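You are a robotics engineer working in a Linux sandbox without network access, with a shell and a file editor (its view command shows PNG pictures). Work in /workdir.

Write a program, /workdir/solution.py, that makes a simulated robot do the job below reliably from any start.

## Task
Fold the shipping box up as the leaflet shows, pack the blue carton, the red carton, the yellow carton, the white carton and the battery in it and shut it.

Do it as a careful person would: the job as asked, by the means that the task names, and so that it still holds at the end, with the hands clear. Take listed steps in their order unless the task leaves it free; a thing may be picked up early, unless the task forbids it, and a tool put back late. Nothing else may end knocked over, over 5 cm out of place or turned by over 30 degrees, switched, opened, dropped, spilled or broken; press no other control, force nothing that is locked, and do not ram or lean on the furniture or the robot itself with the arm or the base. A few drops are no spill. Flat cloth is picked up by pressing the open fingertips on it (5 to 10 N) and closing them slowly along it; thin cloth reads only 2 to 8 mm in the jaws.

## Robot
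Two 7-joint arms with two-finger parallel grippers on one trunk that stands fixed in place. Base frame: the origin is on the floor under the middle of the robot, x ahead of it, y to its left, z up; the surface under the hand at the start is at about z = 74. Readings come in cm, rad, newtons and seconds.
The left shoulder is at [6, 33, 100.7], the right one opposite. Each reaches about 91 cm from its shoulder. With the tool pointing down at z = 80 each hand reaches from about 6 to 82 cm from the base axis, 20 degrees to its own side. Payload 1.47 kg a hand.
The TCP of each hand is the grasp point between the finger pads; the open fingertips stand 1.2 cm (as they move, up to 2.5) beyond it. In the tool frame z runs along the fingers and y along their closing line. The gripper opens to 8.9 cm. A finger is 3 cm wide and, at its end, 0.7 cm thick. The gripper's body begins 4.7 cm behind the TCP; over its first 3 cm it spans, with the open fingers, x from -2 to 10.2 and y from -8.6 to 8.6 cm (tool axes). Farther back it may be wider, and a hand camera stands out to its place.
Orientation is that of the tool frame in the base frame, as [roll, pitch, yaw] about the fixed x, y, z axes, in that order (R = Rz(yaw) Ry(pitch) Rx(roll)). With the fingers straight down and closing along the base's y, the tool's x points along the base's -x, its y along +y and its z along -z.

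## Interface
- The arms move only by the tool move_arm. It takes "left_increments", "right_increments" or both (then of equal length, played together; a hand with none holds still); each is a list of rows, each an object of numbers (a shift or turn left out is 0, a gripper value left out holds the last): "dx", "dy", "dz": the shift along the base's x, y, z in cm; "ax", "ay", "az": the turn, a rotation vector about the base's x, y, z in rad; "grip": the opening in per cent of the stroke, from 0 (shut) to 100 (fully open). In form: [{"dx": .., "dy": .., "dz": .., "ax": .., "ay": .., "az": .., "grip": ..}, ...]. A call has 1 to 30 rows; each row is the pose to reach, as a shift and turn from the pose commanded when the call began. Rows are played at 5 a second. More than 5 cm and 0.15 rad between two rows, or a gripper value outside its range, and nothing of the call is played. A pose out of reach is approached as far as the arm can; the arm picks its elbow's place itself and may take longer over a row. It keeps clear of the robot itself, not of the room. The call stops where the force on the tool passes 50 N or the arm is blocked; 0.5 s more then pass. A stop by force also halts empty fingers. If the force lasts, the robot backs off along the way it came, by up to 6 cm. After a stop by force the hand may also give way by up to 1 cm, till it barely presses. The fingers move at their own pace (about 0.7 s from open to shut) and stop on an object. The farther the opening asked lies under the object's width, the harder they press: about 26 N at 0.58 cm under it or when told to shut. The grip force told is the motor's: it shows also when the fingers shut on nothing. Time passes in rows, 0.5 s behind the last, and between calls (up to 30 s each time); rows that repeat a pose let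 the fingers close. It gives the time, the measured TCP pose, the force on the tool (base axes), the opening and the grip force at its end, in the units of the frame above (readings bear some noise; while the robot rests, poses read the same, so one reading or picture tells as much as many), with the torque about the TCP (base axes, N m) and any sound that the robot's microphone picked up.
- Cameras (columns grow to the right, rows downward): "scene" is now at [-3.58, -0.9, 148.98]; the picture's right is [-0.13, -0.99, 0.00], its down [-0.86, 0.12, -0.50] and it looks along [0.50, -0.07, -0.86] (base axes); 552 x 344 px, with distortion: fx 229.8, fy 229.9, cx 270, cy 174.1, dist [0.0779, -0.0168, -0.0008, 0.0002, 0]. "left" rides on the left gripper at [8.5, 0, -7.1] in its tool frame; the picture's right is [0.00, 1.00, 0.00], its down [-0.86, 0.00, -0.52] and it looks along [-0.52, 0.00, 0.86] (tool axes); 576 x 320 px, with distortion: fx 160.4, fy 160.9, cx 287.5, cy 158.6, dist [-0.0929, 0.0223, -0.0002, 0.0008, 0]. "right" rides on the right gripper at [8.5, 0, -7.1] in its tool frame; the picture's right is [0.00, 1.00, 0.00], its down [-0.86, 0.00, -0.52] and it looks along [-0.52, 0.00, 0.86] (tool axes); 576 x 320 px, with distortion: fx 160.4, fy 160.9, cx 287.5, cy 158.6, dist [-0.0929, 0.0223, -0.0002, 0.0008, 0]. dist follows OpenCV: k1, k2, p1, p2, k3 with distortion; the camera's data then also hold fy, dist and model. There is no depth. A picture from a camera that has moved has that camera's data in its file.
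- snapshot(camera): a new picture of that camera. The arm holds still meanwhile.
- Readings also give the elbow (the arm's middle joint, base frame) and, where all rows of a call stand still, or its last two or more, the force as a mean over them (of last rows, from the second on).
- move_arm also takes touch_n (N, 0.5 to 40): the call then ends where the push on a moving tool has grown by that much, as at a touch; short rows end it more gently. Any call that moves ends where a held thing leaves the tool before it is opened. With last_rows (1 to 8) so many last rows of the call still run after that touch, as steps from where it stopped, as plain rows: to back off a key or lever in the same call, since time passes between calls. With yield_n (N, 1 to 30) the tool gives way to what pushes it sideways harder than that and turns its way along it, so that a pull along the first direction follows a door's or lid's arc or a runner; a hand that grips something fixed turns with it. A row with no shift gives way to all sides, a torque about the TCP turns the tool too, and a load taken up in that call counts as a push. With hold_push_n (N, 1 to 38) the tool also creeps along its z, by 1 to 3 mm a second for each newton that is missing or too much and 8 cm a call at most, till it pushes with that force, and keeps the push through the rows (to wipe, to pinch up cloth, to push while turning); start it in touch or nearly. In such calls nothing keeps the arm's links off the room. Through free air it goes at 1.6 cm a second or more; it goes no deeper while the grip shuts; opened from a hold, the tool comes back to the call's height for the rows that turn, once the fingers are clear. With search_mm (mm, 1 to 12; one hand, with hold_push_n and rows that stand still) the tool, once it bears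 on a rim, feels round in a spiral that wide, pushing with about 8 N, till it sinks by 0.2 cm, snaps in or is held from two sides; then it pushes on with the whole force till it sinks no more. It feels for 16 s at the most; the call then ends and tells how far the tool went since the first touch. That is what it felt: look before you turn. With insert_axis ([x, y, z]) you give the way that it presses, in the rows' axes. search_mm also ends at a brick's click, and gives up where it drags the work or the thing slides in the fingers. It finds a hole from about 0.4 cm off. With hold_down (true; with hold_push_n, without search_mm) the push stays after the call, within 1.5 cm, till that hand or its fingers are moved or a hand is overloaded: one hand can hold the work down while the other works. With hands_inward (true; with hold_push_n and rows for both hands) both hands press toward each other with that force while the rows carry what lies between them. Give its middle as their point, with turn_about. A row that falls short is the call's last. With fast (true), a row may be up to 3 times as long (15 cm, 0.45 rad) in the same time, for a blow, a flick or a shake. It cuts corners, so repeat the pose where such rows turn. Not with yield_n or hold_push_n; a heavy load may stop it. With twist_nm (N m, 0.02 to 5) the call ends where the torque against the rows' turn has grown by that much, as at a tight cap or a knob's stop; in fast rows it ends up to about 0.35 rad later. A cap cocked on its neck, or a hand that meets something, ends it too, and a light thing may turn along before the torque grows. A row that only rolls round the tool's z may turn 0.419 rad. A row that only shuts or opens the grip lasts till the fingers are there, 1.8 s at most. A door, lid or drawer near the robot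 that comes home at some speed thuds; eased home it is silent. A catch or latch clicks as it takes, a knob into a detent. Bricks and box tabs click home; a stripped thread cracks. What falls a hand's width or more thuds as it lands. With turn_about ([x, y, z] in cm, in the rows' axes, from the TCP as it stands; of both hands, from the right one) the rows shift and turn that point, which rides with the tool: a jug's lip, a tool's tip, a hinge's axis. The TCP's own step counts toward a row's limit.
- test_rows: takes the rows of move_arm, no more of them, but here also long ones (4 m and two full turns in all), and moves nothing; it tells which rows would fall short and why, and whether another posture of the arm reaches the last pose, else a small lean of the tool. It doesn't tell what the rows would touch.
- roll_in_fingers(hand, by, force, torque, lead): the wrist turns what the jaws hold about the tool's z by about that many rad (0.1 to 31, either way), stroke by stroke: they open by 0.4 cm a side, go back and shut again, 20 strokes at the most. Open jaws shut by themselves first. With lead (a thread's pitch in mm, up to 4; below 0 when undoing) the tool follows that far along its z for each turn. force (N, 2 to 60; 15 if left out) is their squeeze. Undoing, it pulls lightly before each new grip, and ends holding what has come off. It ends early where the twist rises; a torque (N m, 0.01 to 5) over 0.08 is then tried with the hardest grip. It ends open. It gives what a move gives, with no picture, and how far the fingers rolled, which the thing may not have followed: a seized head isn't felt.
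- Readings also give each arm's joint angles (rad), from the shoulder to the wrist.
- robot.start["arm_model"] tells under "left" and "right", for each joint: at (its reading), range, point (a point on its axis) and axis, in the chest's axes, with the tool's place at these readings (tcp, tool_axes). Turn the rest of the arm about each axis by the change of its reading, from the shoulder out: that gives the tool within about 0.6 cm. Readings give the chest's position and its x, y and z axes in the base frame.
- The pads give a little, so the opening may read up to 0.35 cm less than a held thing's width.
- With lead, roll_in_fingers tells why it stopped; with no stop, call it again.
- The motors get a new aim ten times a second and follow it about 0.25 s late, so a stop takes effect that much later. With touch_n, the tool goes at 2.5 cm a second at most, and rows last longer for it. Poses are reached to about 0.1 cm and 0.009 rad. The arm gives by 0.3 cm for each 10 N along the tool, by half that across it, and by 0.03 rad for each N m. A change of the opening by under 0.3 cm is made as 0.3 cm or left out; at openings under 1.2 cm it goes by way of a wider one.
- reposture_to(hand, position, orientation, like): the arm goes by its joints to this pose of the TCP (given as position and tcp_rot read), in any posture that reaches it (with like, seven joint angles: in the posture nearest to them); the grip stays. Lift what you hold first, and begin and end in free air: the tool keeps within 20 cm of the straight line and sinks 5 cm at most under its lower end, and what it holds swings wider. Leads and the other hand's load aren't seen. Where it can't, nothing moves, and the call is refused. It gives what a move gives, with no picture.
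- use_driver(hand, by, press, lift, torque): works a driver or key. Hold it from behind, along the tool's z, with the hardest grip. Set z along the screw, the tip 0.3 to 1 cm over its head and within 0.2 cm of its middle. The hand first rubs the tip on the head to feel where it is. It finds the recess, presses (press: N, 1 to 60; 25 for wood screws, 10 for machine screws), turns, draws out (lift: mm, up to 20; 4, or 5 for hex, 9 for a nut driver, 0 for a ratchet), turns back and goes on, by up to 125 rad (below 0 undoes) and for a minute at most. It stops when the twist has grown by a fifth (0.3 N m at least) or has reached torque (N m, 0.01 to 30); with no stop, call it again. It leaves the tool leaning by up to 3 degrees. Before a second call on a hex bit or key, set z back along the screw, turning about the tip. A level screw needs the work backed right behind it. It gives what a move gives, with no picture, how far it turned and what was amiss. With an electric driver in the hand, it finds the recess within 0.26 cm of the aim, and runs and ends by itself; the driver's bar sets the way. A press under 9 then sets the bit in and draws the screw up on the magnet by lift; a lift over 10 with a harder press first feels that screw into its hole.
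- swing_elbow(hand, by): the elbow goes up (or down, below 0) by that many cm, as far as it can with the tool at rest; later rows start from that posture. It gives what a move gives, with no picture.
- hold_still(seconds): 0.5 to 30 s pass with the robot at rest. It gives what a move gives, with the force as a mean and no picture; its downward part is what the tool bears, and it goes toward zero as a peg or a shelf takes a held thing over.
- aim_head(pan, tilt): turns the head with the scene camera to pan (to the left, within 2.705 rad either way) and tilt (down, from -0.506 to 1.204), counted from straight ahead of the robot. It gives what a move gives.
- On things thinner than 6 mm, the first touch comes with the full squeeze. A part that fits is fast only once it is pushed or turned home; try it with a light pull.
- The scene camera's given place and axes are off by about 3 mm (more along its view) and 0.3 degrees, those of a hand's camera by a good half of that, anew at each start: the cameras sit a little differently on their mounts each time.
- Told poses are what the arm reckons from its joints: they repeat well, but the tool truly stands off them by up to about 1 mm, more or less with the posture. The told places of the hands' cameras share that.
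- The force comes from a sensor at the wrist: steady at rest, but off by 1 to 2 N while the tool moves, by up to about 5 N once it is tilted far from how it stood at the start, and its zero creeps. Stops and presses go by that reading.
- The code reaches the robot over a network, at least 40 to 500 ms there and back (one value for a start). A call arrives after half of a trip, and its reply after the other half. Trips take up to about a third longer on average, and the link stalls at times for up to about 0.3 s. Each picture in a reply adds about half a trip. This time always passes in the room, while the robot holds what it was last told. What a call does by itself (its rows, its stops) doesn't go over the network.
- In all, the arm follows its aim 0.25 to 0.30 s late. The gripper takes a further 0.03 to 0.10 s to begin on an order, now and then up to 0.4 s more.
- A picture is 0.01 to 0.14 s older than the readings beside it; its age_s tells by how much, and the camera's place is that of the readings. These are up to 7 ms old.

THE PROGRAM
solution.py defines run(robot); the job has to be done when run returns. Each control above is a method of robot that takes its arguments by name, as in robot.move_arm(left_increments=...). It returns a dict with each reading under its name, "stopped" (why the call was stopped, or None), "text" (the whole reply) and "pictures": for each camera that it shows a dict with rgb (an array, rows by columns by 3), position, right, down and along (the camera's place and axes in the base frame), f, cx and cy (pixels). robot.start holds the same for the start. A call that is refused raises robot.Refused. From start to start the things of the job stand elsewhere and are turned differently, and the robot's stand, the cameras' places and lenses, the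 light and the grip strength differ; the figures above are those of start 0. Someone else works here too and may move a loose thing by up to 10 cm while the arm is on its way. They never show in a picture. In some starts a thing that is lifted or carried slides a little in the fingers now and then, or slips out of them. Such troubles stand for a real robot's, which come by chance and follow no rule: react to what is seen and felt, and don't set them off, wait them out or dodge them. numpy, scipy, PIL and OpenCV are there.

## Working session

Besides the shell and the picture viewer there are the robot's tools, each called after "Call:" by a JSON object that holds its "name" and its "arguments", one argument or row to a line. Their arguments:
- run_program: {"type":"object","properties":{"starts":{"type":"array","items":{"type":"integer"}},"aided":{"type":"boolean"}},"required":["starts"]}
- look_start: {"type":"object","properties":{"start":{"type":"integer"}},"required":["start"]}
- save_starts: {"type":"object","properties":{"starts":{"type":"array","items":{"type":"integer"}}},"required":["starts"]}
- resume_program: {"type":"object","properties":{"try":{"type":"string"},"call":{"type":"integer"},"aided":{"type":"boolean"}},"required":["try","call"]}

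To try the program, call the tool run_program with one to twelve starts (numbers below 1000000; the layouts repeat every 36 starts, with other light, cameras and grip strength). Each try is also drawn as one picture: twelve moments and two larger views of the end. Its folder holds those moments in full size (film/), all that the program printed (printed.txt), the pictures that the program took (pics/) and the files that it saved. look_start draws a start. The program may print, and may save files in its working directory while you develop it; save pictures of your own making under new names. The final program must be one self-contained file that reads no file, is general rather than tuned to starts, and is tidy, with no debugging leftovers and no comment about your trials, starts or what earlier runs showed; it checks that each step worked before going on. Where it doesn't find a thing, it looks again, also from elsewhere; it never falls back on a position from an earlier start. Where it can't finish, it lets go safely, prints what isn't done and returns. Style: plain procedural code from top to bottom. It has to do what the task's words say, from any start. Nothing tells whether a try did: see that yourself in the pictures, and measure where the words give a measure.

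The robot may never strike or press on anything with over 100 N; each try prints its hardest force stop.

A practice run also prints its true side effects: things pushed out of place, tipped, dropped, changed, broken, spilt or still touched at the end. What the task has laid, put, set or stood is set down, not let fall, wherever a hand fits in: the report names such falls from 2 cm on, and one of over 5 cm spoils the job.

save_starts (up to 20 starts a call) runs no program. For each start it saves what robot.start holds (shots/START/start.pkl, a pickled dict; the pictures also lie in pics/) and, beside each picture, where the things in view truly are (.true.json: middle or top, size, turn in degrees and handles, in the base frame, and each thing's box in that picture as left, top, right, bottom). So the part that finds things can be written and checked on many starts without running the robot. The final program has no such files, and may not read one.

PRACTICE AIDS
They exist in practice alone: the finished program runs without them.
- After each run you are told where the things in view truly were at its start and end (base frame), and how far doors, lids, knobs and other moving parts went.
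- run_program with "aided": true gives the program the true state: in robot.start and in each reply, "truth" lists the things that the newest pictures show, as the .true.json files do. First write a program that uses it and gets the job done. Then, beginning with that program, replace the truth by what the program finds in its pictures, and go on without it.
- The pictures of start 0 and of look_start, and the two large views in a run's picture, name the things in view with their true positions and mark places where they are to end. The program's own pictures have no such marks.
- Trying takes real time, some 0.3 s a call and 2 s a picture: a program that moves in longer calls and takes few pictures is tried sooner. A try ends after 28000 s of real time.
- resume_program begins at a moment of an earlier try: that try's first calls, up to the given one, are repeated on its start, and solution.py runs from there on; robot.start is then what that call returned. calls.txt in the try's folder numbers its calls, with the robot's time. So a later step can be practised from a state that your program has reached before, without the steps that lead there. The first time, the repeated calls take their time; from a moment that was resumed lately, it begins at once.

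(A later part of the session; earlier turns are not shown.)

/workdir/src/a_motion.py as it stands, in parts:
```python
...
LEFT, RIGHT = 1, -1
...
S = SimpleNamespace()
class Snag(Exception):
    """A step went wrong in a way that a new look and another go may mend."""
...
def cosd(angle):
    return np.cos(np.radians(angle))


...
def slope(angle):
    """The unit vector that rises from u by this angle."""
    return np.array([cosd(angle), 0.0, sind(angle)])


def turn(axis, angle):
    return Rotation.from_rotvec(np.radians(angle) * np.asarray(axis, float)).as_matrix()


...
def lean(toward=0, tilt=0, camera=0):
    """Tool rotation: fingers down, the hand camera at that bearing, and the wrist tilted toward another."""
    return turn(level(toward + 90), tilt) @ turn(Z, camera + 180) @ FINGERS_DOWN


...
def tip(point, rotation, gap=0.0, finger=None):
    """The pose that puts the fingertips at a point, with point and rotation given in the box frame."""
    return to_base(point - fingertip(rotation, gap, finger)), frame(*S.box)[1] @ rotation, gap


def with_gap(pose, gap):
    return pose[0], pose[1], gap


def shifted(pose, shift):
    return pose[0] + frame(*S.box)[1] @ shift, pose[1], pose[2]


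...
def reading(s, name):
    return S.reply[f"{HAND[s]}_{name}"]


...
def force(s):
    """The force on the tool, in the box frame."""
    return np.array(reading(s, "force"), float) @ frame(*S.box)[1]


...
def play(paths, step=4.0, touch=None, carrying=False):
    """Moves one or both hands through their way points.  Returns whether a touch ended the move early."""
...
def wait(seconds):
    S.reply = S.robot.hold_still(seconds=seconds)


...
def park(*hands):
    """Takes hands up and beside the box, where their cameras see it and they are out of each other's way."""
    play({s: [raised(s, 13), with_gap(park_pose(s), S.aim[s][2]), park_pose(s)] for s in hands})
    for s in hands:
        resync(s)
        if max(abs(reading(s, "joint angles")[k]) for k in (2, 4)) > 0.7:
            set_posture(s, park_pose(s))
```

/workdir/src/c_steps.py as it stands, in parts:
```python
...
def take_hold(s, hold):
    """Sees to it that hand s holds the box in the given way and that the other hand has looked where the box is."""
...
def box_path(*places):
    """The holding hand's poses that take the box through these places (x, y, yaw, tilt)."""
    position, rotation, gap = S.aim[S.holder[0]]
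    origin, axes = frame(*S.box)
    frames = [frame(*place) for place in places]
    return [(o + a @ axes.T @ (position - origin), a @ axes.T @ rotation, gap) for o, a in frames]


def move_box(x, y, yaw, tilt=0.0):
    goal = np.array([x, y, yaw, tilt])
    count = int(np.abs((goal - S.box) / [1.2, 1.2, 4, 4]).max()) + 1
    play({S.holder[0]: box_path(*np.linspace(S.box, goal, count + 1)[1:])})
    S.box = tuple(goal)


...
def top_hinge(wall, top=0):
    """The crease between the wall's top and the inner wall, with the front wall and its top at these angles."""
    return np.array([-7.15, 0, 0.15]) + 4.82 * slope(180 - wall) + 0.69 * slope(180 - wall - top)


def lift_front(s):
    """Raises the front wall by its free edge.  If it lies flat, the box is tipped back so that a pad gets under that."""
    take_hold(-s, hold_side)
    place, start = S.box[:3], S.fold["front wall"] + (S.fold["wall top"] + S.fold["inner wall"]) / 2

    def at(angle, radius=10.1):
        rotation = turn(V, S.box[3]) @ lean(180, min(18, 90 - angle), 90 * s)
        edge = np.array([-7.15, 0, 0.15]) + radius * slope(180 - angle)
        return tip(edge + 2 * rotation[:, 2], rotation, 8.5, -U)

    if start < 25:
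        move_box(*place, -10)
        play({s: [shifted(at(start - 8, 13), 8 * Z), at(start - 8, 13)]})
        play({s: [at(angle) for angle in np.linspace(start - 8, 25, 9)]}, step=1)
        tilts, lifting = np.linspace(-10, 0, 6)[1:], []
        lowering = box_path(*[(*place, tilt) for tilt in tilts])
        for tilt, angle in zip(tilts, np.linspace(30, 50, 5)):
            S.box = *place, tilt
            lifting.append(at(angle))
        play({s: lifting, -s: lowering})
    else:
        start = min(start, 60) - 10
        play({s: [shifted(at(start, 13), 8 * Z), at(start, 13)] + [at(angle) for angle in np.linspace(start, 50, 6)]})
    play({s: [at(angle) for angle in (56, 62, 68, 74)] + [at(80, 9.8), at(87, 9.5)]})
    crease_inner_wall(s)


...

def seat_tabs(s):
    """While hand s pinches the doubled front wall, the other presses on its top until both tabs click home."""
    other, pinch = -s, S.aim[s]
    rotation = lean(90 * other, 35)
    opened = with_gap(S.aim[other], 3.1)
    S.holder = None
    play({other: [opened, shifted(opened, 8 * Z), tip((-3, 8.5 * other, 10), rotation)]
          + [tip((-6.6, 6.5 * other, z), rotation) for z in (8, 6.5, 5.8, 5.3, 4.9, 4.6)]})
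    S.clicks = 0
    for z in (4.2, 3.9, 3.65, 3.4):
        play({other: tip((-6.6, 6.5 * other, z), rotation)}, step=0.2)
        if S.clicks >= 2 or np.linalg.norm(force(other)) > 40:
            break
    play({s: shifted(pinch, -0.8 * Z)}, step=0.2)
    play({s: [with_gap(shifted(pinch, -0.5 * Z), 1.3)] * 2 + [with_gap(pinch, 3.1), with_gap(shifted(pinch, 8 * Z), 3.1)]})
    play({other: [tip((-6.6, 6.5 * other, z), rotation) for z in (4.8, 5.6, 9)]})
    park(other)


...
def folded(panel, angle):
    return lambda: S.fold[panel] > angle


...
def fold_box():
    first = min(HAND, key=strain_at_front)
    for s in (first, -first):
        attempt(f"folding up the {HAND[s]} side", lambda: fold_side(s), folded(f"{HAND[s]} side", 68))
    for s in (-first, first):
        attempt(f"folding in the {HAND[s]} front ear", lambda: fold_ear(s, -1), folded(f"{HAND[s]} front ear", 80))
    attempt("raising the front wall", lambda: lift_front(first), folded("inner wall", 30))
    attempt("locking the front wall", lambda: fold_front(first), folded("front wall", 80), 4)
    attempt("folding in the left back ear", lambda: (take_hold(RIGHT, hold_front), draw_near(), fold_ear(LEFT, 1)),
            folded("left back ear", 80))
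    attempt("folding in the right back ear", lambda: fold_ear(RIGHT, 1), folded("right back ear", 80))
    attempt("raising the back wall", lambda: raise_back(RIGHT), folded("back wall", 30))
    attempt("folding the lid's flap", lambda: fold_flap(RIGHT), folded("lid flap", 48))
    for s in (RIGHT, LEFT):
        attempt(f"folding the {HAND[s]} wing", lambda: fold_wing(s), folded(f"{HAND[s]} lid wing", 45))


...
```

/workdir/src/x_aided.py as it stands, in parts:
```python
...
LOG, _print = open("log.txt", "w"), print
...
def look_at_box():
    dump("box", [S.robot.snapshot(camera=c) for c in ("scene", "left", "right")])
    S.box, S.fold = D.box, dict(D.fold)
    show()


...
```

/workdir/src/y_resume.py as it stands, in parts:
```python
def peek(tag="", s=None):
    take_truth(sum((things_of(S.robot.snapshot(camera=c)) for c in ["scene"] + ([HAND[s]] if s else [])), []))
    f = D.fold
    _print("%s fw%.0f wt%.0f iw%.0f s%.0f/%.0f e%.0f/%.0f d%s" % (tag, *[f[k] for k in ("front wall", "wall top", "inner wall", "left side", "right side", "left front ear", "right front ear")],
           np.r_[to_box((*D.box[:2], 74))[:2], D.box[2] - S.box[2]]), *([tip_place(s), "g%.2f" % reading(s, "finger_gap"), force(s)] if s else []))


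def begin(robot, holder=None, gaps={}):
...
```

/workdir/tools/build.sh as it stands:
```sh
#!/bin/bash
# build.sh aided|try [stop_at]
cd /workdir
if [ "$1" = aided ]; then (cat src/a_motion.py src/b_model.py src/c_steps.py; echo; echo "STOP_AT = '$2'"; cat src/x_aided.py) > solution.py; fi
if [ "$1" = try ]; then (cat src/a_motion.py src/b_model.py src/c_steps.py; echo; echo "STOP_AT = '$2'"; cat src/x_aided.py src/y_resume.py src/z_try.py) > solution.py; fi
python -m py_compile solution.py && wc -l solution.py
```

```bash
cd /workdir; python - <<'EOF'
p='src/c_steps.py'
t=open(p).read()
old=t[t.index('def lift_front'):t.index('def seat_tabs')]
new='''def at_front(s, point, tilt, gap=0.0, finger=None):
    """Jaws across the front wall, the wrist tilted toward the robot by that much and a little off the other hand."""
    rotation = turn(V, -tilt) @ lean(90 * s, 12, 90 * s)
    return tip(point + 1.2 * s * V + 0.3 * slope(90 + tilt), rotation, gap, finger)


def lift_front(s):
    """Raises the front wall by its free edge.  If it lies flat, the box is tipped back so that a pad gets under that."""
    take_hold(-s, hold_side)
    place, start = S.box[:3], S.fold["front wall"] + (S.fold["wall top"] + S.fold["inner wall"]) / 2

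    def at(angle, radius=10.1):
        tilt, edge = min(18, 90 - angle) - S.box[3], np.array([-7.15, 0, 0.15]) + radius * slope(180 - angle)
        return at_front(s, edge - 2.2 * slope(90 + tilt), tilt, 8.5, -U)

    if start < 25:
        move_box(*place, -10)
        play({s: [shifted(at(start - 8, 13), 8 * Z), at(start - 8, 13)]})
        play({s: [at(angle) for angle in np.linspace(start - 8, 25, 9)]}, step=1)
        tilts, lifting = np.linspace(-10, 0, 6)[1:], []
        lowering = box_path(*[(*place, tilt) for tilt in tilts])
        for tilt, angle in zip(tilts, np.linspace(30, 50, 5)):
            S.box = *place, tilt
            lifting.append(at(angle))
        play({s: lifting, -s: lowering})
    else:
        start = min(start, 60) - 10
        play({s: [shifted(at(start, 13), 8 * Z), at(start, 13)] + [at(angle) for angle in np.linspace(start, 50, 6)]})
    play({s: [at(angle) for angle in (56, 62, 68, 74)] + [at(80, 9.8), at(86, 9.6)]})
    crease_inner_wall(s)


def crease_inner_wall(s):
    """Grips the raised inner wall and takes the front wall down again under it, which sets the crease between them."""
    def at(wall, bend, gap=0, up=0):
        point = top_hinge(wall) + (1.7 + up) * slope(180 - wall - bend)
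        return at_front(s, point, 90 - wall - bend, gap, -U if gap > 3 else None)

    play({s: [at(86, 0, gap) for gap in (8.5, 3.1, 0.8, 0, 0)]})
    if not 0.1 < reading(s, "finger_gap") < 0.7:
        raise Snag("the inner wall is not between the fingers")
    play({s: [at(*angles) for angles in np.linspace((86, 0), (30, 62), 9)]})
    wait(1)
    play({s: [at(*angles) for angles in np.linspace((30, 62), (42, 28), 5)] + [at(42, 28, 3), at(42, 28, 3, 6)]})


def fold_front(s):
    """Pushes the front wall upright, rolls its inner half over the ears and presses the tabs into the floor."""
    take_hold(-s, hold_side)
    start = min(S.fold["front wall"], 88), min(S.fold["wall top"] + S.fold["inner wall"], 80)

    def on_inner_wall(wall, bend, tilt, off=0.0):
        """Where the tip of the inner finger's pad is when that finger bears on the inner wall."""
        angle = wall + bend - 90
        return (top_hinge(wall, np.interp(bend, [45, 95, 180], [10, 50, 60])) + 3.2 * slope(90 - angle)
                + (0.15 + off + max(0, 0.7 * cosd(angle + tilt))) * slope(180 - angle))

    def push(wall, bend, off=0.0):
        tilt = np.interp(bend, [50, 80], [18, 4])
        return at_front(s, on_inner_wall(wall, bend, tilt, off), tilt)

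    def roll(bend):
        """The inner finger takes the inner wall round, and the outer one comes down behind the front wall."""
        point = on_inner_wall(np.interp(bend, [80, 100, 140, 175], [89, 87, 87, 90]), bend, 4)
        return at_front(s, point, 4, point[0] - np.interp(bend, [105, 120, 150, 175], [-9, -7.9, -7.6, -7.3]), U)

    def pinch(tilt):
        return with_gap(at_front(s, np.array([-7.3, 0, 1.9]), tilt, 0.96, -U), 0)

    # An open finger folds when it is pushed from behind, so the fingers stay shut until they press straight down.
    way = np.r_[np.linspace(start, (89, max(45, start[1])), 9), np.linspace((89, max(45, start[1])), (89, 80), 6)[1:]]
    play({s: [shifted(push(*start, 2), 6 * Z), push(*start, 2)] + [push(*angles) for angles in way]})
    play({s: [roll(80)] * 2})
    for first in (85, 130):
        play({s: [roll(bend) for bend in range(first, first + 45, 5)]})
        if np.linalg.norm(force(s)) > 25:
            raise Snag("the inner wall jams")
    play({s: [pinch(tilt) for tilt in (4, 4, 4, 2, 0, 0)]})
    if not 0.7 < reading(s, "finger_gap") < 1.25:
        raise Snag("the inner wall is not down against the front wall")
    seat_tabs(s)


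'''
t=t.replace(old,new)
t=t.replace('folded("inner wall", 30))','folded("inner wall", 12))')
open(p,'w').write(t)
EOF
cat > src/z_try.py <<'EOF'


def trial(robot):
    s = RIGHT
    begin(robot, (LEFT, hold_side))
    lift_front(s)
    park(s)
    look_at_box()
    peek("rest", s)
    real = globals()["play"]
    def spy(paths, *a, **k):
        if s in paths and isinstance(paths[s], list) and len(paths[s]) == 9:
            for i in (0, 3, 6):
                real({s: paths[s][i:i + 3]}); peek("", s)
            return
        r = real(paths, *a, **k)
        if s in paths: peek("", s)
        return r
    globals()["play"] = spy
    fold_front(s)
    _print(S.clicks)
EOF
tools/build.sh try; grep -n "raising the front" -A8 runs/052_start1/trace.txt | cut -c1-60
```

```text
1286 solution.py
68:# == raising the front wall  (call 72, t=165)
69-c73 t169 let_go/445 [1.8 5.2 5.1] g0.00 F[ 0.6 -0.4  0.1]
70-c74 t172 park/249 [ 6.3 20.1 17. ] g0.00 F[ 0.4 -0.   0.1
71-c75 t176 hold_side/405 [2.5 9.1 0.9] g0.27 F[-1.5  2.3  7
72-#    box 38.8 -0.9 15 ls=92 lfe=96 rs=79 rfe=96
73-c79 t180 move_box/460 [2.9 9.2 2.2] g0.27 F[0.2 0.  0.9] 
74-c80 t183 lift_front/590 [2.7 9.2 0.6] g0.27 F[0.7 0.1 0.3
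75-c81 t186 lift_front/591 [2.7 9.2 0.7] g0.27 F[ 1.6 -0.2  
76-c82 t188 lift_front/597 [2.8 9.2 0.9] g0.32 F[2.8 1.7 7.4
```

Call:
{"name": "resume_program", "arguments": {
  "try": "052_start1",
  "call": 78,
  "aided": true
}}

```text
start 1: the program ran to its end; ended at 246 s after 46 calls; force stops 0; side effects: order box front is still touched; order box inner is still touched; order box left side is still touched; picture: runs/054_start1/film.png
truly, at the start (base frame, cm): shipping box middle [39.2, -0.3, 74.1], turned -75.0 degrees; carton middle [61.1, -28.6, 75.0], turned -139.0 degrees; shipping box inside top [39.4, -0.3, 74.3], turned -75.0 degrees; carton middle [34.1, 17.8, 75.0], turned 42.0 degrees; carton middle [45.3, -27.7, 74.9], turned -95.0 degrees; carton middle [63.1, 23.3, 75.0], turned -21.0 degrees; battery middle [55.0, 22.0, 74.8], turned -170.0 degrees; shipping box right back ear middle [51.4, -9.0, 74.1], turned to 0.0 degrees (shut 90.0, open 0.0); shipping box right side middle [42.2, -11.5, 74.1], turned to 0.0 degrees (shut 90.0, open 0.0); polish bottle middle [39.2, 32.0, 78.4], turned -90.0 degrees; shipping box right lid wing middle [60.2, -5.6, 74.1], turned to 0.0 degrees (shut 90.0, open 0.0); shipping box right front ear middle [32.8, -14.0, 74.1], turned to -0.0 degrees (shut 90.0, open 0.0); oil bottle middle [39.2, 38.5, 77.8], turned -90.0 degrees; shipping box left back ear middle [45.4, 13.3, 74.1], turned to 0.0 degrees (shut 90.0, open 0.0); duster middle [54.8, 36.1, 76.0], its own corners [[48.4, 43.3, 76.8], [53.5, 35.3, 74.1], [51.8, 30.9, 75.9], [60.0, 44.0, 74.1]], 26% lying open; shipping box left lid wing middle [54.8, 14.7, 74.1], turned to 0.0 degrees (shut 90.0, open 0.0)
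truly, at the end (base frame, cm): shipping box middle [38.8, -0.9, 74.1], turned -75.0 degrees; carton middle [61.1, -28.6, 75.0], turned -139.0 degrees; shipping box inside top [39.0, -0.9, 74.3], turned -75.0 degrees; carton middle [33.9, 18.2, 75.0], turned 40.0 degrees; carton middle [45.3, -27.7, 74.9], turned -95.0 degrees; carton middle [63.1, 23.3, 75.0], turned -21.0 degrees; battery middle [55.0, 22.0, 74.8], turned -170.0 degrees; shipping box wall top middle [32.2, -2.7, 79.2], turned to 44.7 degrees (shut 90.0, open 0.0); shipping box inner wall middle [32.7, -2.6, 77.1], turned to 127.4 degrees (shut 90.0, open 0.0); shipping box left side middle [36.5, 7.9, 76.6], turned to 91.2 degrees (shut 90.0, open 0.0); shipping box front wall middle [31.9, -2.8, 76.6], turned to 90.7 degrees (shut 90.0, open 0.0); shipping box right front ear middle [33.8, -8.7, 76.6], turned to 90.0 degrees (shut 90.0, open 0.0); shipping box left back ear middle [45.7, 10.3, 76.5], turned to -0.1 degrees (shut 90.0, open 0.0); shipping box left front ear middle [30.6, 3.3, 76.5], turned to 90.1 degrees (shut 90.0, open 0.0); shipping box right side middle [41.2, -9.8, 76.6], turned to 89.4 degrees (shut 90.0, open 0.0); shipping box back wall middle [48.1, 1.5, 74.1], turned to 0.1 degrees (shut 90.0, open 0.0)
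truly, parts that move: shipping box right back ear turns from 90 (shut) to 0 (open) degrees: 0 at the start, -0.7 to 0.1 on the way, -0.7 at the end; shipping box right side turns from 90 (shut) to 0 (open) degrees: 0 at the start, 0 to 134.6 on the way, 89.4 at the end; shipping box right lid wing turns from 90 (shut) to 0 (open) degrees: 0 at the start, 0 to 0 on the way, 0 at the end; shipping box right front ear turns from 90 (shut) to 0 (open) degrees: -0 at the start, -0.7 to 166.1 on the way, 90 at the end; shipping box left back ear turns from 90 (shut) to 0 (open) degrees: 0 at the start, -0.1 to 0.1 on the way, -0.1 at the end; shipping box left lid wing turns from 90 (shut) to 0 (open) degrees: 0 at the start, 0 to 0.7 on the way, 0.7 at the end; shipping box left side turns from 90 (shut) to 0 (open) degrees: 0 at the start, 0 to 134 on the way, 91.2 at the end; shipping box left front ear turns from 90 (shut) to 0 (open) degrees: -0 at the start, -0 to 167.2 on the way, 90.1 at the end
rest fw40 wt1 iw25 s91/0 e96/96 d[0. 0. 0.] [ -4.5 -20.6  17.1] g0.00 [0.1 1.  0.1]
 fw91 wt16 iw61 s91/79 e108/96 d[ 0.1 -0.   0. ] [-3.8 -1.2  6.8] g0.00 [-3.   0.1  3.2]
 fw85 wt14 iw69 s91/79 e97/96 d[ 0.1 -0.   0. ] [-6.2 -1.2  6.7] g5.32 [1.  0.7 3. ]
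 fw84 wt14 iw82 s91/79 e97/96 d[ 0.1 -0.   0. ] [-6.2 -1.2  5.8] g5.37 [1.3 0.2 4.1]
 fw87 wt13 iw88 s91/81 e97/99 d[ 0.1 -0.   0. ] [-5.7 -1.3  5.4] g4.97 [ 3.3 -0.7  7.7]
 fw84 wt13 iw109 s91/86 e97/89 d[ 0.1 -0.   0. ] [-5.8 -1.3  4.2] g3.67 [ 1.1 -0.5  2.9]
 fw87 wt12 iw120 s91/87 e94/89 d[ 0.1 -0.   0. ] [-5.9 -1.2  3.5] g3.21 [ 1.4 -0.8  2.9]
 fw90 wt12 iw134 s91/88 e92/90 d[0. 0. 0.] [-6.1 -1.2  3. ] g2.35 [2.4 0.5 3.2]
 fw90 wt20 iw134 s91/89 e91/90 d[0. 0. 0.] [-6.2 -1.2  2.9] g1.97 [ 2.5 -0.7  6.8]
 fw91 wt43 iw127 s91/89 e90/90 d[0. 0. 0.] [-6.6 -1.2  2.6] g1.40 [ 0.6 -0.2  8.4]
Traceback (most recent call last):
  File "solution.py", line 1252, in run
    trial(robot)
    ~~~~~^^^^^^^
  File "solution.py", line 1285, in trial
    fold_front(s)
    ~~~~~~~~~~^^^
  File "solution.py", line 657, in fold_front
    raise Snag("the inner wall is not down against the front wall")
<run_path>.Snag: the inner wall is not down against the front wall
```

```bash
cd /workdir; ls; wc -l src/*; cat tools/build.sh; cat tools/t.sh; ls runs | tail -20
```

```text
__pycache__
exp.py
lib0.py
lib1.py
lib2.py
pics
runs
shots
solution.py
src
start0
steps.py
tools
view
  253 src/a_motion.py
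  130 src/b_model.py
  695 src/c_steps.py
  144 src/x_aided.py
   41 src/y_resume.py
   21 src/z_try.py
 1284 total
#!/bin/bash
# build.sh aided|try [stop_at]
cd /workdir
if [ "$1" = aided ]; then (cat src/a_motion.py src/b_model.py src/c_steps.py; echo; echo "STOP_AT = '$2'"; cat src/x_aided.py) > solution.py; fi
if [ "$1" = try ]; then (cat src/a_motion.py src/b_model.py src/c_steps.py; echo; echo "STOP_AT = '$2'"; cat src/x_aided.py src/y_resume.py src/z_try.py) > solution.py; fi
python -m py_compile solution.py && wc -l solution.py
#!/bin/bash
# t.sh run start pattern n : trace from the first line that matches
grep -A$4 -m1 "$3" runs/$1_start$2/trace.txt | sed -E 's/ q\[[^]]*\]//g; s/ t[0-9]+ / /; s/\[ +/[/g; s/ +/ /g; s/\. /.0 /g' | cut -c1-${5:-140}
044_start34
044_start7
045_start0
045_start13
045_start16
045_start2
046_start13
047_start13
048_start13
049_start13
050_start13
051_start13
052_start1
052_start16
052_start25
052_start32
052_start7
052_start9
053_start1
054_start1
```

```bash
cd /workdir; cat src/a_motion.py; cat src/b_model.py
```

```text
"""Folds the shipping box as its leaflet shows, packs four cartons and a battery in it and shuts it.

Lengths are in cm and angles in degrees.  Most places are given in the box frame: its origin lies on the table under
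the middle of the box's floor, u points to the lid, v to the left and z up.  A hand is named by its side, LEFT (+1) or
RIGHT (-1).  A pose is a tuple of the TCP's position and rotation in the base frame and the opening of the jaws.
"""
import re
from types import SimpleNamespace

import cv2
import numpy as np
from scipy import ndimage
from scipy.spatial.transform import Rotation

LEFT, RIGHT = 1, -1
HAND = {LEFT: "left", RIGHT: "right"}
U, V, Z = np.eye(3)
TABLE = 74.0
STROKE = 8.88
FINGERS_DOWN = np.diag([-1.0, 1.0, -1.0])
ELBOW_UP = [0.24, -0.36, 0.0, 2.3, 0.0, 1.2, 0.24]

# The things to pack: size, place in the box (u, v) and the direction of their long side there.
ITEMS = {
    "blue carton": ((8.8, 3.0, 2.1), (0.3, -5.4), 0),
    "red carton": ((8.8, 3.0, 2.1), (0.3, 5.4), 0),
    "yellow carton": ((5.8, 2.4, 1.8), (1.0, 0.0), 90),
    "white carton": ((5.2, 2.7, 2.0), (-2.85, 0.0), 90),
    "battery": ((4.8, 2.6, 1.7), (4.85, 0.0), 90),
}

# What the robot knows at present: its last reply, the poses it has commanded, and where the things are.
S = SimpleNamespace()


class Snag(Exception):
    """A step went wrong in a way that a new look and another go may mend."""


class Stuck(Exception):
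    """The job cannot be finished."""


# ---------------------------------------------------------------- geometry

def sind(angle):
    return np.sin(np.radians(angle))


def cosd(angle):
    return np.cos(np.radians(angle))


def wrap(angle, period=360):
    return (angle + period / 2) % period - period / 2


def bearing(vector):
    return np.degrees(np.arctan2(vector[1], vector[0]))


def level(angle):
    """The level unit vector with this bearing."""
    return np.array([cosd(angle), sind(angle), 0.0])


def slope(angle):
    """The unit vector that rises from u by this angle."""
    return np.array([cosd(angle), 0.0, sind(angle)])


def turn(axis, angle):
    return Rotation.from_rotvec(np.radians(angle) * np.asarray(axis, float)).as_matrix()


def frame(x, y, yaw, tilt=0.0):
    """Origin and axes of a thing on the table.  A tilt tips the box over its front edge, or (below 0) the lid's crease."""
    flat = turn(Z, yaw)
    axes = flat @ turn(V, -tilt)
    return np.array([x, y, TABLE]) + (axes - flat) @ U * (7.3 if tilt > 0 else -12.0), axes


def to_base(points):
    origin, axes = frame(*S.box)
    return origin + np.asarray(points, float) @ axes.T


def to_box(points):
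    origin, axes = frame(*S.box)
    return (np.asarray(points, float) - origin) @ axes


def lean(toward=0, tilt=0, camera=0):
    """Tool rotation: fingers down, the hand camera at that bearing, and the wrist tilted toward another."""
    return turn(level(toward + 90), tilt) @ turn(Z, camera + 180) @ FINGERS_DOWN


def fingertip(rotation, gap, finger=None):
    """From the TCP to the point between the fingertips, or to the tip of the pad that lies toward `finger`."""
    length = np.interp(gap, [0, 0.89, 2.22, 4.44, 6.66, STROKE], [2.45, 2.51, 2.53, 2.37, 1.96, 1.23])
    side = 0 if finger is None else np.sign(rotation[:, 1] @ finger)
    return rotation @ [0, side * gap / 2, length]


def tip(point, rotation, gap=0.0, finger=None):
    """The pose that puts the fingertips at a point, with point and rotation given in the box frame."""
    return to_base(point - fingertip(rotation, gap, finger)), frame(*S.box)[1] @ rotation, gap


def with_gap(pose, gap):
    return pose[0], pose[1], gap


def shifted(pose, shift):
    return pose[0] + frame(*S.box)[1] @ shift, pose[1], pose[2]


def raised(s, height):
    """The hand's pose, moved straight up until the TCP is at least that high over the table."""
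    position, rotation, gap = S.aim[s]
    return position + Z * max(0, TABLE + height - position[2]), rotation, gap


def shoulder(s):
    return np.array([6.0, 33.0 * s, 100.7])


def overreach(s, pose):
    """How far a pose lies beyond what the arm reaches with some bend left in its elbow."""
    arm = pose[0] - 27 * pose[1][:, 2] - shoulder(s)
    along = arm @ pose[1][:, 2]
    return np.hypot(along, np.sqrt(arm @ arm - along ** 2) - 7.6) - 62.5


# ---------------------------------------------------------------- readings and motion

def reading(s, name):
    return S.reply[f"{HAND[s]}_{name}"]


def measured(s):
    return np.array(reading(s, "position"), float), Rotation.from_euler("xyz", reading(s, "tcp_rot")).as_matrix()


def tip_place(s, finger=None):
    position, rotation = measured(s)
    return to_box(position) + fingertip(frame(*S.box)[1].T @ rotation, reading(s, "finger_gap"), finger)


def force(s):
    """The force on the tool, in the box frame."""
    return np.array(reading(s, "force"), float) @ frame(*S.box)[1]


def resync(s):
    """Takes the commanded pose from the measured one, allowing for how the arm gives under its load."""
    position, rotation = measured(s)
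    load = np.array(reading(s, "force"), float)
    S.aim[s] = position - 0.05 * load * (np.linalg.norm(load) > 3), rotation, S.aim[s][2]


def make_rows(paths, step):
    """Fills in the way points of one or both hands with poses near enough to each other to be rows."""
    paths = {s: path if isinstance(path, list) else [path] for s, path in paths.items()}
    rows = [{s: S.aim[s] for s in paths}]
    for i in range(max(len(path) for path in paths.values())):
        start, legs, count = rows[-1], {}, 1
        for s, path in paths.items():
            position, rotation, gap = path[min(i, len(path) - 1)]
            spin = Rotation.from_matrix(rotation @ start[s][1].T).as_rotvec()
            legs[s] = position - start[s][0], spin, gap - start[s][2]
            count = max(count, np.linalg.norm(legs[s][0]) / step, np.linalg.norm(spin) / 0.14, abs(legs[s][2]) / 1.8)
        count = int(np.ceil(count))
        for part in np.arange(1, count + 1) / count:
            rows.append({s: (start[s][0] + part * shift, Rotation.from_rotvec(part * spin).as_matrix() @ start[s][1],
                             start[s][2] + part * opening) for s, (shift, spin, opening) in legs.items()})
    return rows[1:]


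def increment(s, pose):
    spin = Rotation.from_matrix(pose[1] @ S.aim[s][1].T).as_rotvec()
    values = [*(pose[0] - S.aim[s][0]), *spin, np.clip(100 * pose[2] / STROKE, 0, 100)]
    return dict(zip(("dx", "dy", "dz", "ax", "ay", "az", "grip"), map(float, values)))


def play(paths, step=4.0, touch=None, carrying=False):
    """Moves one or both hands through their way points.  Returns whether a touch ended the move early."""
    rows = make_rows(paths, step)
    while rows:
        count = 1
        while count < min(30, len(rows)) and all(np.trace(rows[count][s][1] @ S.aim[s][1].T) > -0.8 for s in paths):
            count += 1
        call = {f"{HAND[s]}_increments": [increment(s, row[s]) for row in rows[:count]] for s in paths}
        if touch:
            call["touch_n"] = touch
        S.reply = S.robot.move_arm(**call)
        S.clicks += sum(line.count("click") for line in S.reply["text"].splitlines() if line.startswith("heard"))
        stop = S.reply["stopped"]
        in_row = re.search(r"stopped in row (\d+)", S.reply["text"])
        if stop and in_row:
            count = max(1, min(count, int(in_row.group(1))))
        S.aim.update(rows[count - 1])
        rows = rows[count:]
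        short = [s for s in paths
                 if np.linalg.norm(measured(s)[0] - S.aim[s][0]) > 0.8 + 0.1 * np.linalg.norm(force(s))]
        if not stop and not short:
            continue
        last = dict(S.aim)
        for s in HAND if stop else short:
            resync(s)
        if not stop:
            raise Snag("an arm fell short of its pose")
        if "left the tool" in stop and not carrying:
            # Card that slides off a finger is reported like a lost load: both hands take up their poses again.
            play(last, step)
        elif touch and "as was asked" in stop:
            return True
        else:
            raise Snag(stop)
    return False


def wait(seconds):
    S.reply = S.robot.hold_still(seconds=seconds)


def set_posture(s, pose, like=ELBOW_UP):
    """Goes to a pose in free air by the joints, with the elbow up and the wrist unwound."""
    angles = Rotation.from_matrix(pose[1]).as_euler("xyz")
    try:
        S.reply = S.robot.reposture_to(hand=HAND[s], position=pose[0].tolist(), orientation=angles.tolist(), like=like)
    except S.robot.Refused:
        play({s: with_gap(pose, S.aim[s][2])})
    resync(s)


def watch_pose(point, camera, height):
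    """Fingertips that high over a point of the table (base frame), the camera looking down at that bearing from them."""
    rotation = lean(camera + 180, 20, camera)
    return np.array([point[0], point[1], TABLE + height]) - fingertip(rotation, 0), rotation, 0.0


def park_pose(s):
    return watch_pose((S.box[0] + 1, S.box[1] + 21 * s), 0, 17)


def park(*hands):
    """Takes hands up and beside the box, where their cameras see it and they are out of each other's way."""
    play({s: [raised(s, 13), with_gap(park_pose(s), S.aim[s][2]), park_pose(s)] for s in hands})
    for s in hands:
        resync(s)
        if max(abs(reading(s, "joint angles")[k]) for k in (2, 4)) > 0.7:
            set_posture(s, park_pose(s))

# ---------------------------------------------------------------- the box as panels and creases

def make_panels():
    """Each panel's parent, a point on its crease, the bearing in which it leaves the crease, and its outline."""
    def both_halves(half):
        return half + [(u, -v) for u, v in reversed(half)]

    panels = {
        "floor": (None, (0, 0), 0, both_halves([(-7.15, 9.15), (7.15, 9.15)])),
        "front wall": ("floor", (-7.15, 0), 180, both_halves([(-11.97, 9.2), (-7.15, 9.2)])),
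        "wall top": ("front wall", (-11.97, 0), 180, both_halves([(-12.66, 9.0), (-11.97, 9.0)])),
        "inner wall": ("wall top", (-12.66, 0), 180, both_halves([
            (-17.3, 3.2), (-17.6, 3.4), (-17.6, 6.7), (-17.3, 6.9), (-17.3, 8.6), (-12.66, 8.9)])),
        "back wall": ("floor", (7.15, 0), 0, both_halves([(7.15, 9.2), (11.95, 9.2)])),
        "lid": ("back wall", (11.95, 0), 0, both_halves([(11.95, 8.8), (25.25, 8.8)])),
        "lid flap": ("lid", (25.25, 0), 0, both_halves([(25.25, 8.2), (29.5, 7.2)])),
    }
    for s, side in HAND.items():
        for name, parent, crease, out, outline in (
                ("side", "floor", (0, 9.15), 90, [(-6.9, 9.15), (-6.9, 14.0), (6.9, 14.0), (6.9, 9.15)]),
                ("front ear", f"{side} side", (-6.82, 0), 180,
                 [(-12.85, 9.35), (-12.85, 12.9), (-10.8, 13.8), (-6.82, 13.85), (-6.82, 9.35)]),
                ("back ear", f"{side} side", (6.82, 0), 0,
                 [(6.82, 9.35), (6.82, 13.85), (10.5, 13.85), (12.45, 12.9), (12.45, 9.35)]),
                ("lid wing", "lid", (0, 8.76), 90,
                 [(12.6, 8.76), (13.1, 10.2), (14.5, 11.4), (17.2, 12.8), (23.2, 12.8), (24.7, 8.76)])):
            panels[f"{side} {name}"] = parent, (crease[0], crease[1] * s), out * s, [(u, v * s) for u, v in outline][::s]
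    return panels


PANELS = make_panels()
HALF_CARD = 0.15


def panel_frames(place, fold):
    """For each panel the shift and rotation that take its points on the flat blank to the base frame."""
    origin, axes = frame(*place)
    frames = {None: (origin + HALF_CARD * axes[:, 2], axes)}
    for name, (parent, crease, out, _) in PANELS.items():
        shift, rotation = frames[parent]
        bend, pivot = turn(level(out - 90), fold[name]), np.array([*crease, 0])
        frames[name] = shift + rotation @ (pivot - bend @ pivot), rotation @ bend
    return frames


def panel_grid(name, pitch):
    """Points spread over a panel of the flat blank."""
    outline = np.array(PANELS[name][3], np.float32)
    low, high = outline.min(0) + 0.05, outline.max(0) - 0.05
    us, vs = (np.linspace(a, b, int((b - a) / pitch) + 2) for a, b in zip(low, high))
    return np.array([(u, v, 0) for u in us for v in vs if cv2.pointPolygonTest(outline, (u, v), False) >= 0])


GRIDS = {name: panel_grid(name, 0.7) for name in PANELS}


def box_points():
    frames = panel_frames(S.box, S.fold)
    return np.vstack([frames[name][0] + grid @ frames[name][1].T for name, grid in GRIDS.items()])


def ground(x, y):
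    """The height of what an item at this place lies on."""
    u, v, _ = to_box((x, y, TABLE))
    return 2 * HALF_CARD if abs(u) < 7 and abs(v) < 9 else 0.0


# ---------------------------------------------------------------- what stands in the way

CELL, CELLS = 0.5, 121


def map_cells(centre):
    steps = (np.arange(CELLS) - CELLS // 2) * CELL
    return np.stack(np.meshgrid(centre[0] + steps, centre[1] + steps, indexing="ij"), -1)


def cell_of(centre, points):
    return tuple(np.clip(np.round((points[:, :2] - centre) / CELL).astype(int) + CELLS // 2, 0, CELLS - 1).T)


def footprint(cells, name, margin):
    x, y, yaw, size = S.items[name]
    local = np.abs((cells - (x, y)) @ turn(Z, yaw)[:2, :2])
    return (local < np.array(size[:2]) / 2 + margin).all(-1)


def height_map(name):
    """How high things stand round an item, which is itself left out."""
    centre = np.array(S.items[name][:2])
    cells = map_cells(centre)
    heights = clutter_heights(cells)
    for other in S.items:
        heights[footprint(cells, other, 1.0)] = 0
    for other in set(S.items) - {name}:
        heights[footprint(cells, other, 0)] = S.items[other][3][2] + ground(*S.items[other][:2])
    card = box_points()
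    card = card[card[:, 2] > TABLE + 1]
    np.maximum.at(heights, cell_of(centre, card), card[:, 2] - TABLE)
    return centre, heights, ndimage.maximum_filter(heights, 3), ndimage.maximum_filter(heights, 7)


def collisions(heights, points):
    """A measure of how many of the points are in or near something."""
    cells, z = cell_of(heights[0], points), points[:, 2] - TABLE
    inside, near = (z < heights[2][cells]).sum(), ((z < heights[3][cells] + 1) & (heights[3][cells] > 0)).sum()
    return np.sqrt(inside) + 0.1 * np.sqrt(near) + (z < 0.1).sum()


def elbow_room(heights, point):
    """The distance from a point to the nearest thing."""
    taken = map_cells(heights[0])[heights[1] > 0]
    return np.linalg.norm(taken - point[:2], axis=1).min() if len(taken) else np.inf


def visit_item(name):
    """Brings a hand's camera over an item and finds out how it lies.  Returns that hand."""
    point = np.array([*S.items[name][:2], TABLE])
    v = to_box(point)[1]
    s = int(np.sign(v)) if abs(v) > 10 else LEFT if point[1] > S.box[1] else RIGHT
    if ground(*point[:2]):
        s = RIGHT if ITEMS[name][1][1] < 0 or name == "yellow carton" else LEFT
    away = (point - shoulder(s)) * [1, 1, 0]
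    camera = bearing(away)
    watch = watch_pose(shoulder(s) + level(camera) * min(np.linalg.norm(away) - 5, 68), camera, 15)
    high = lambda pose: (pose[0] + 5 * Z, *pose[1:])
    play({s: [high(park_pose(s)), high(watch), watch]})
    look_at_item(s, name)
    return s
```

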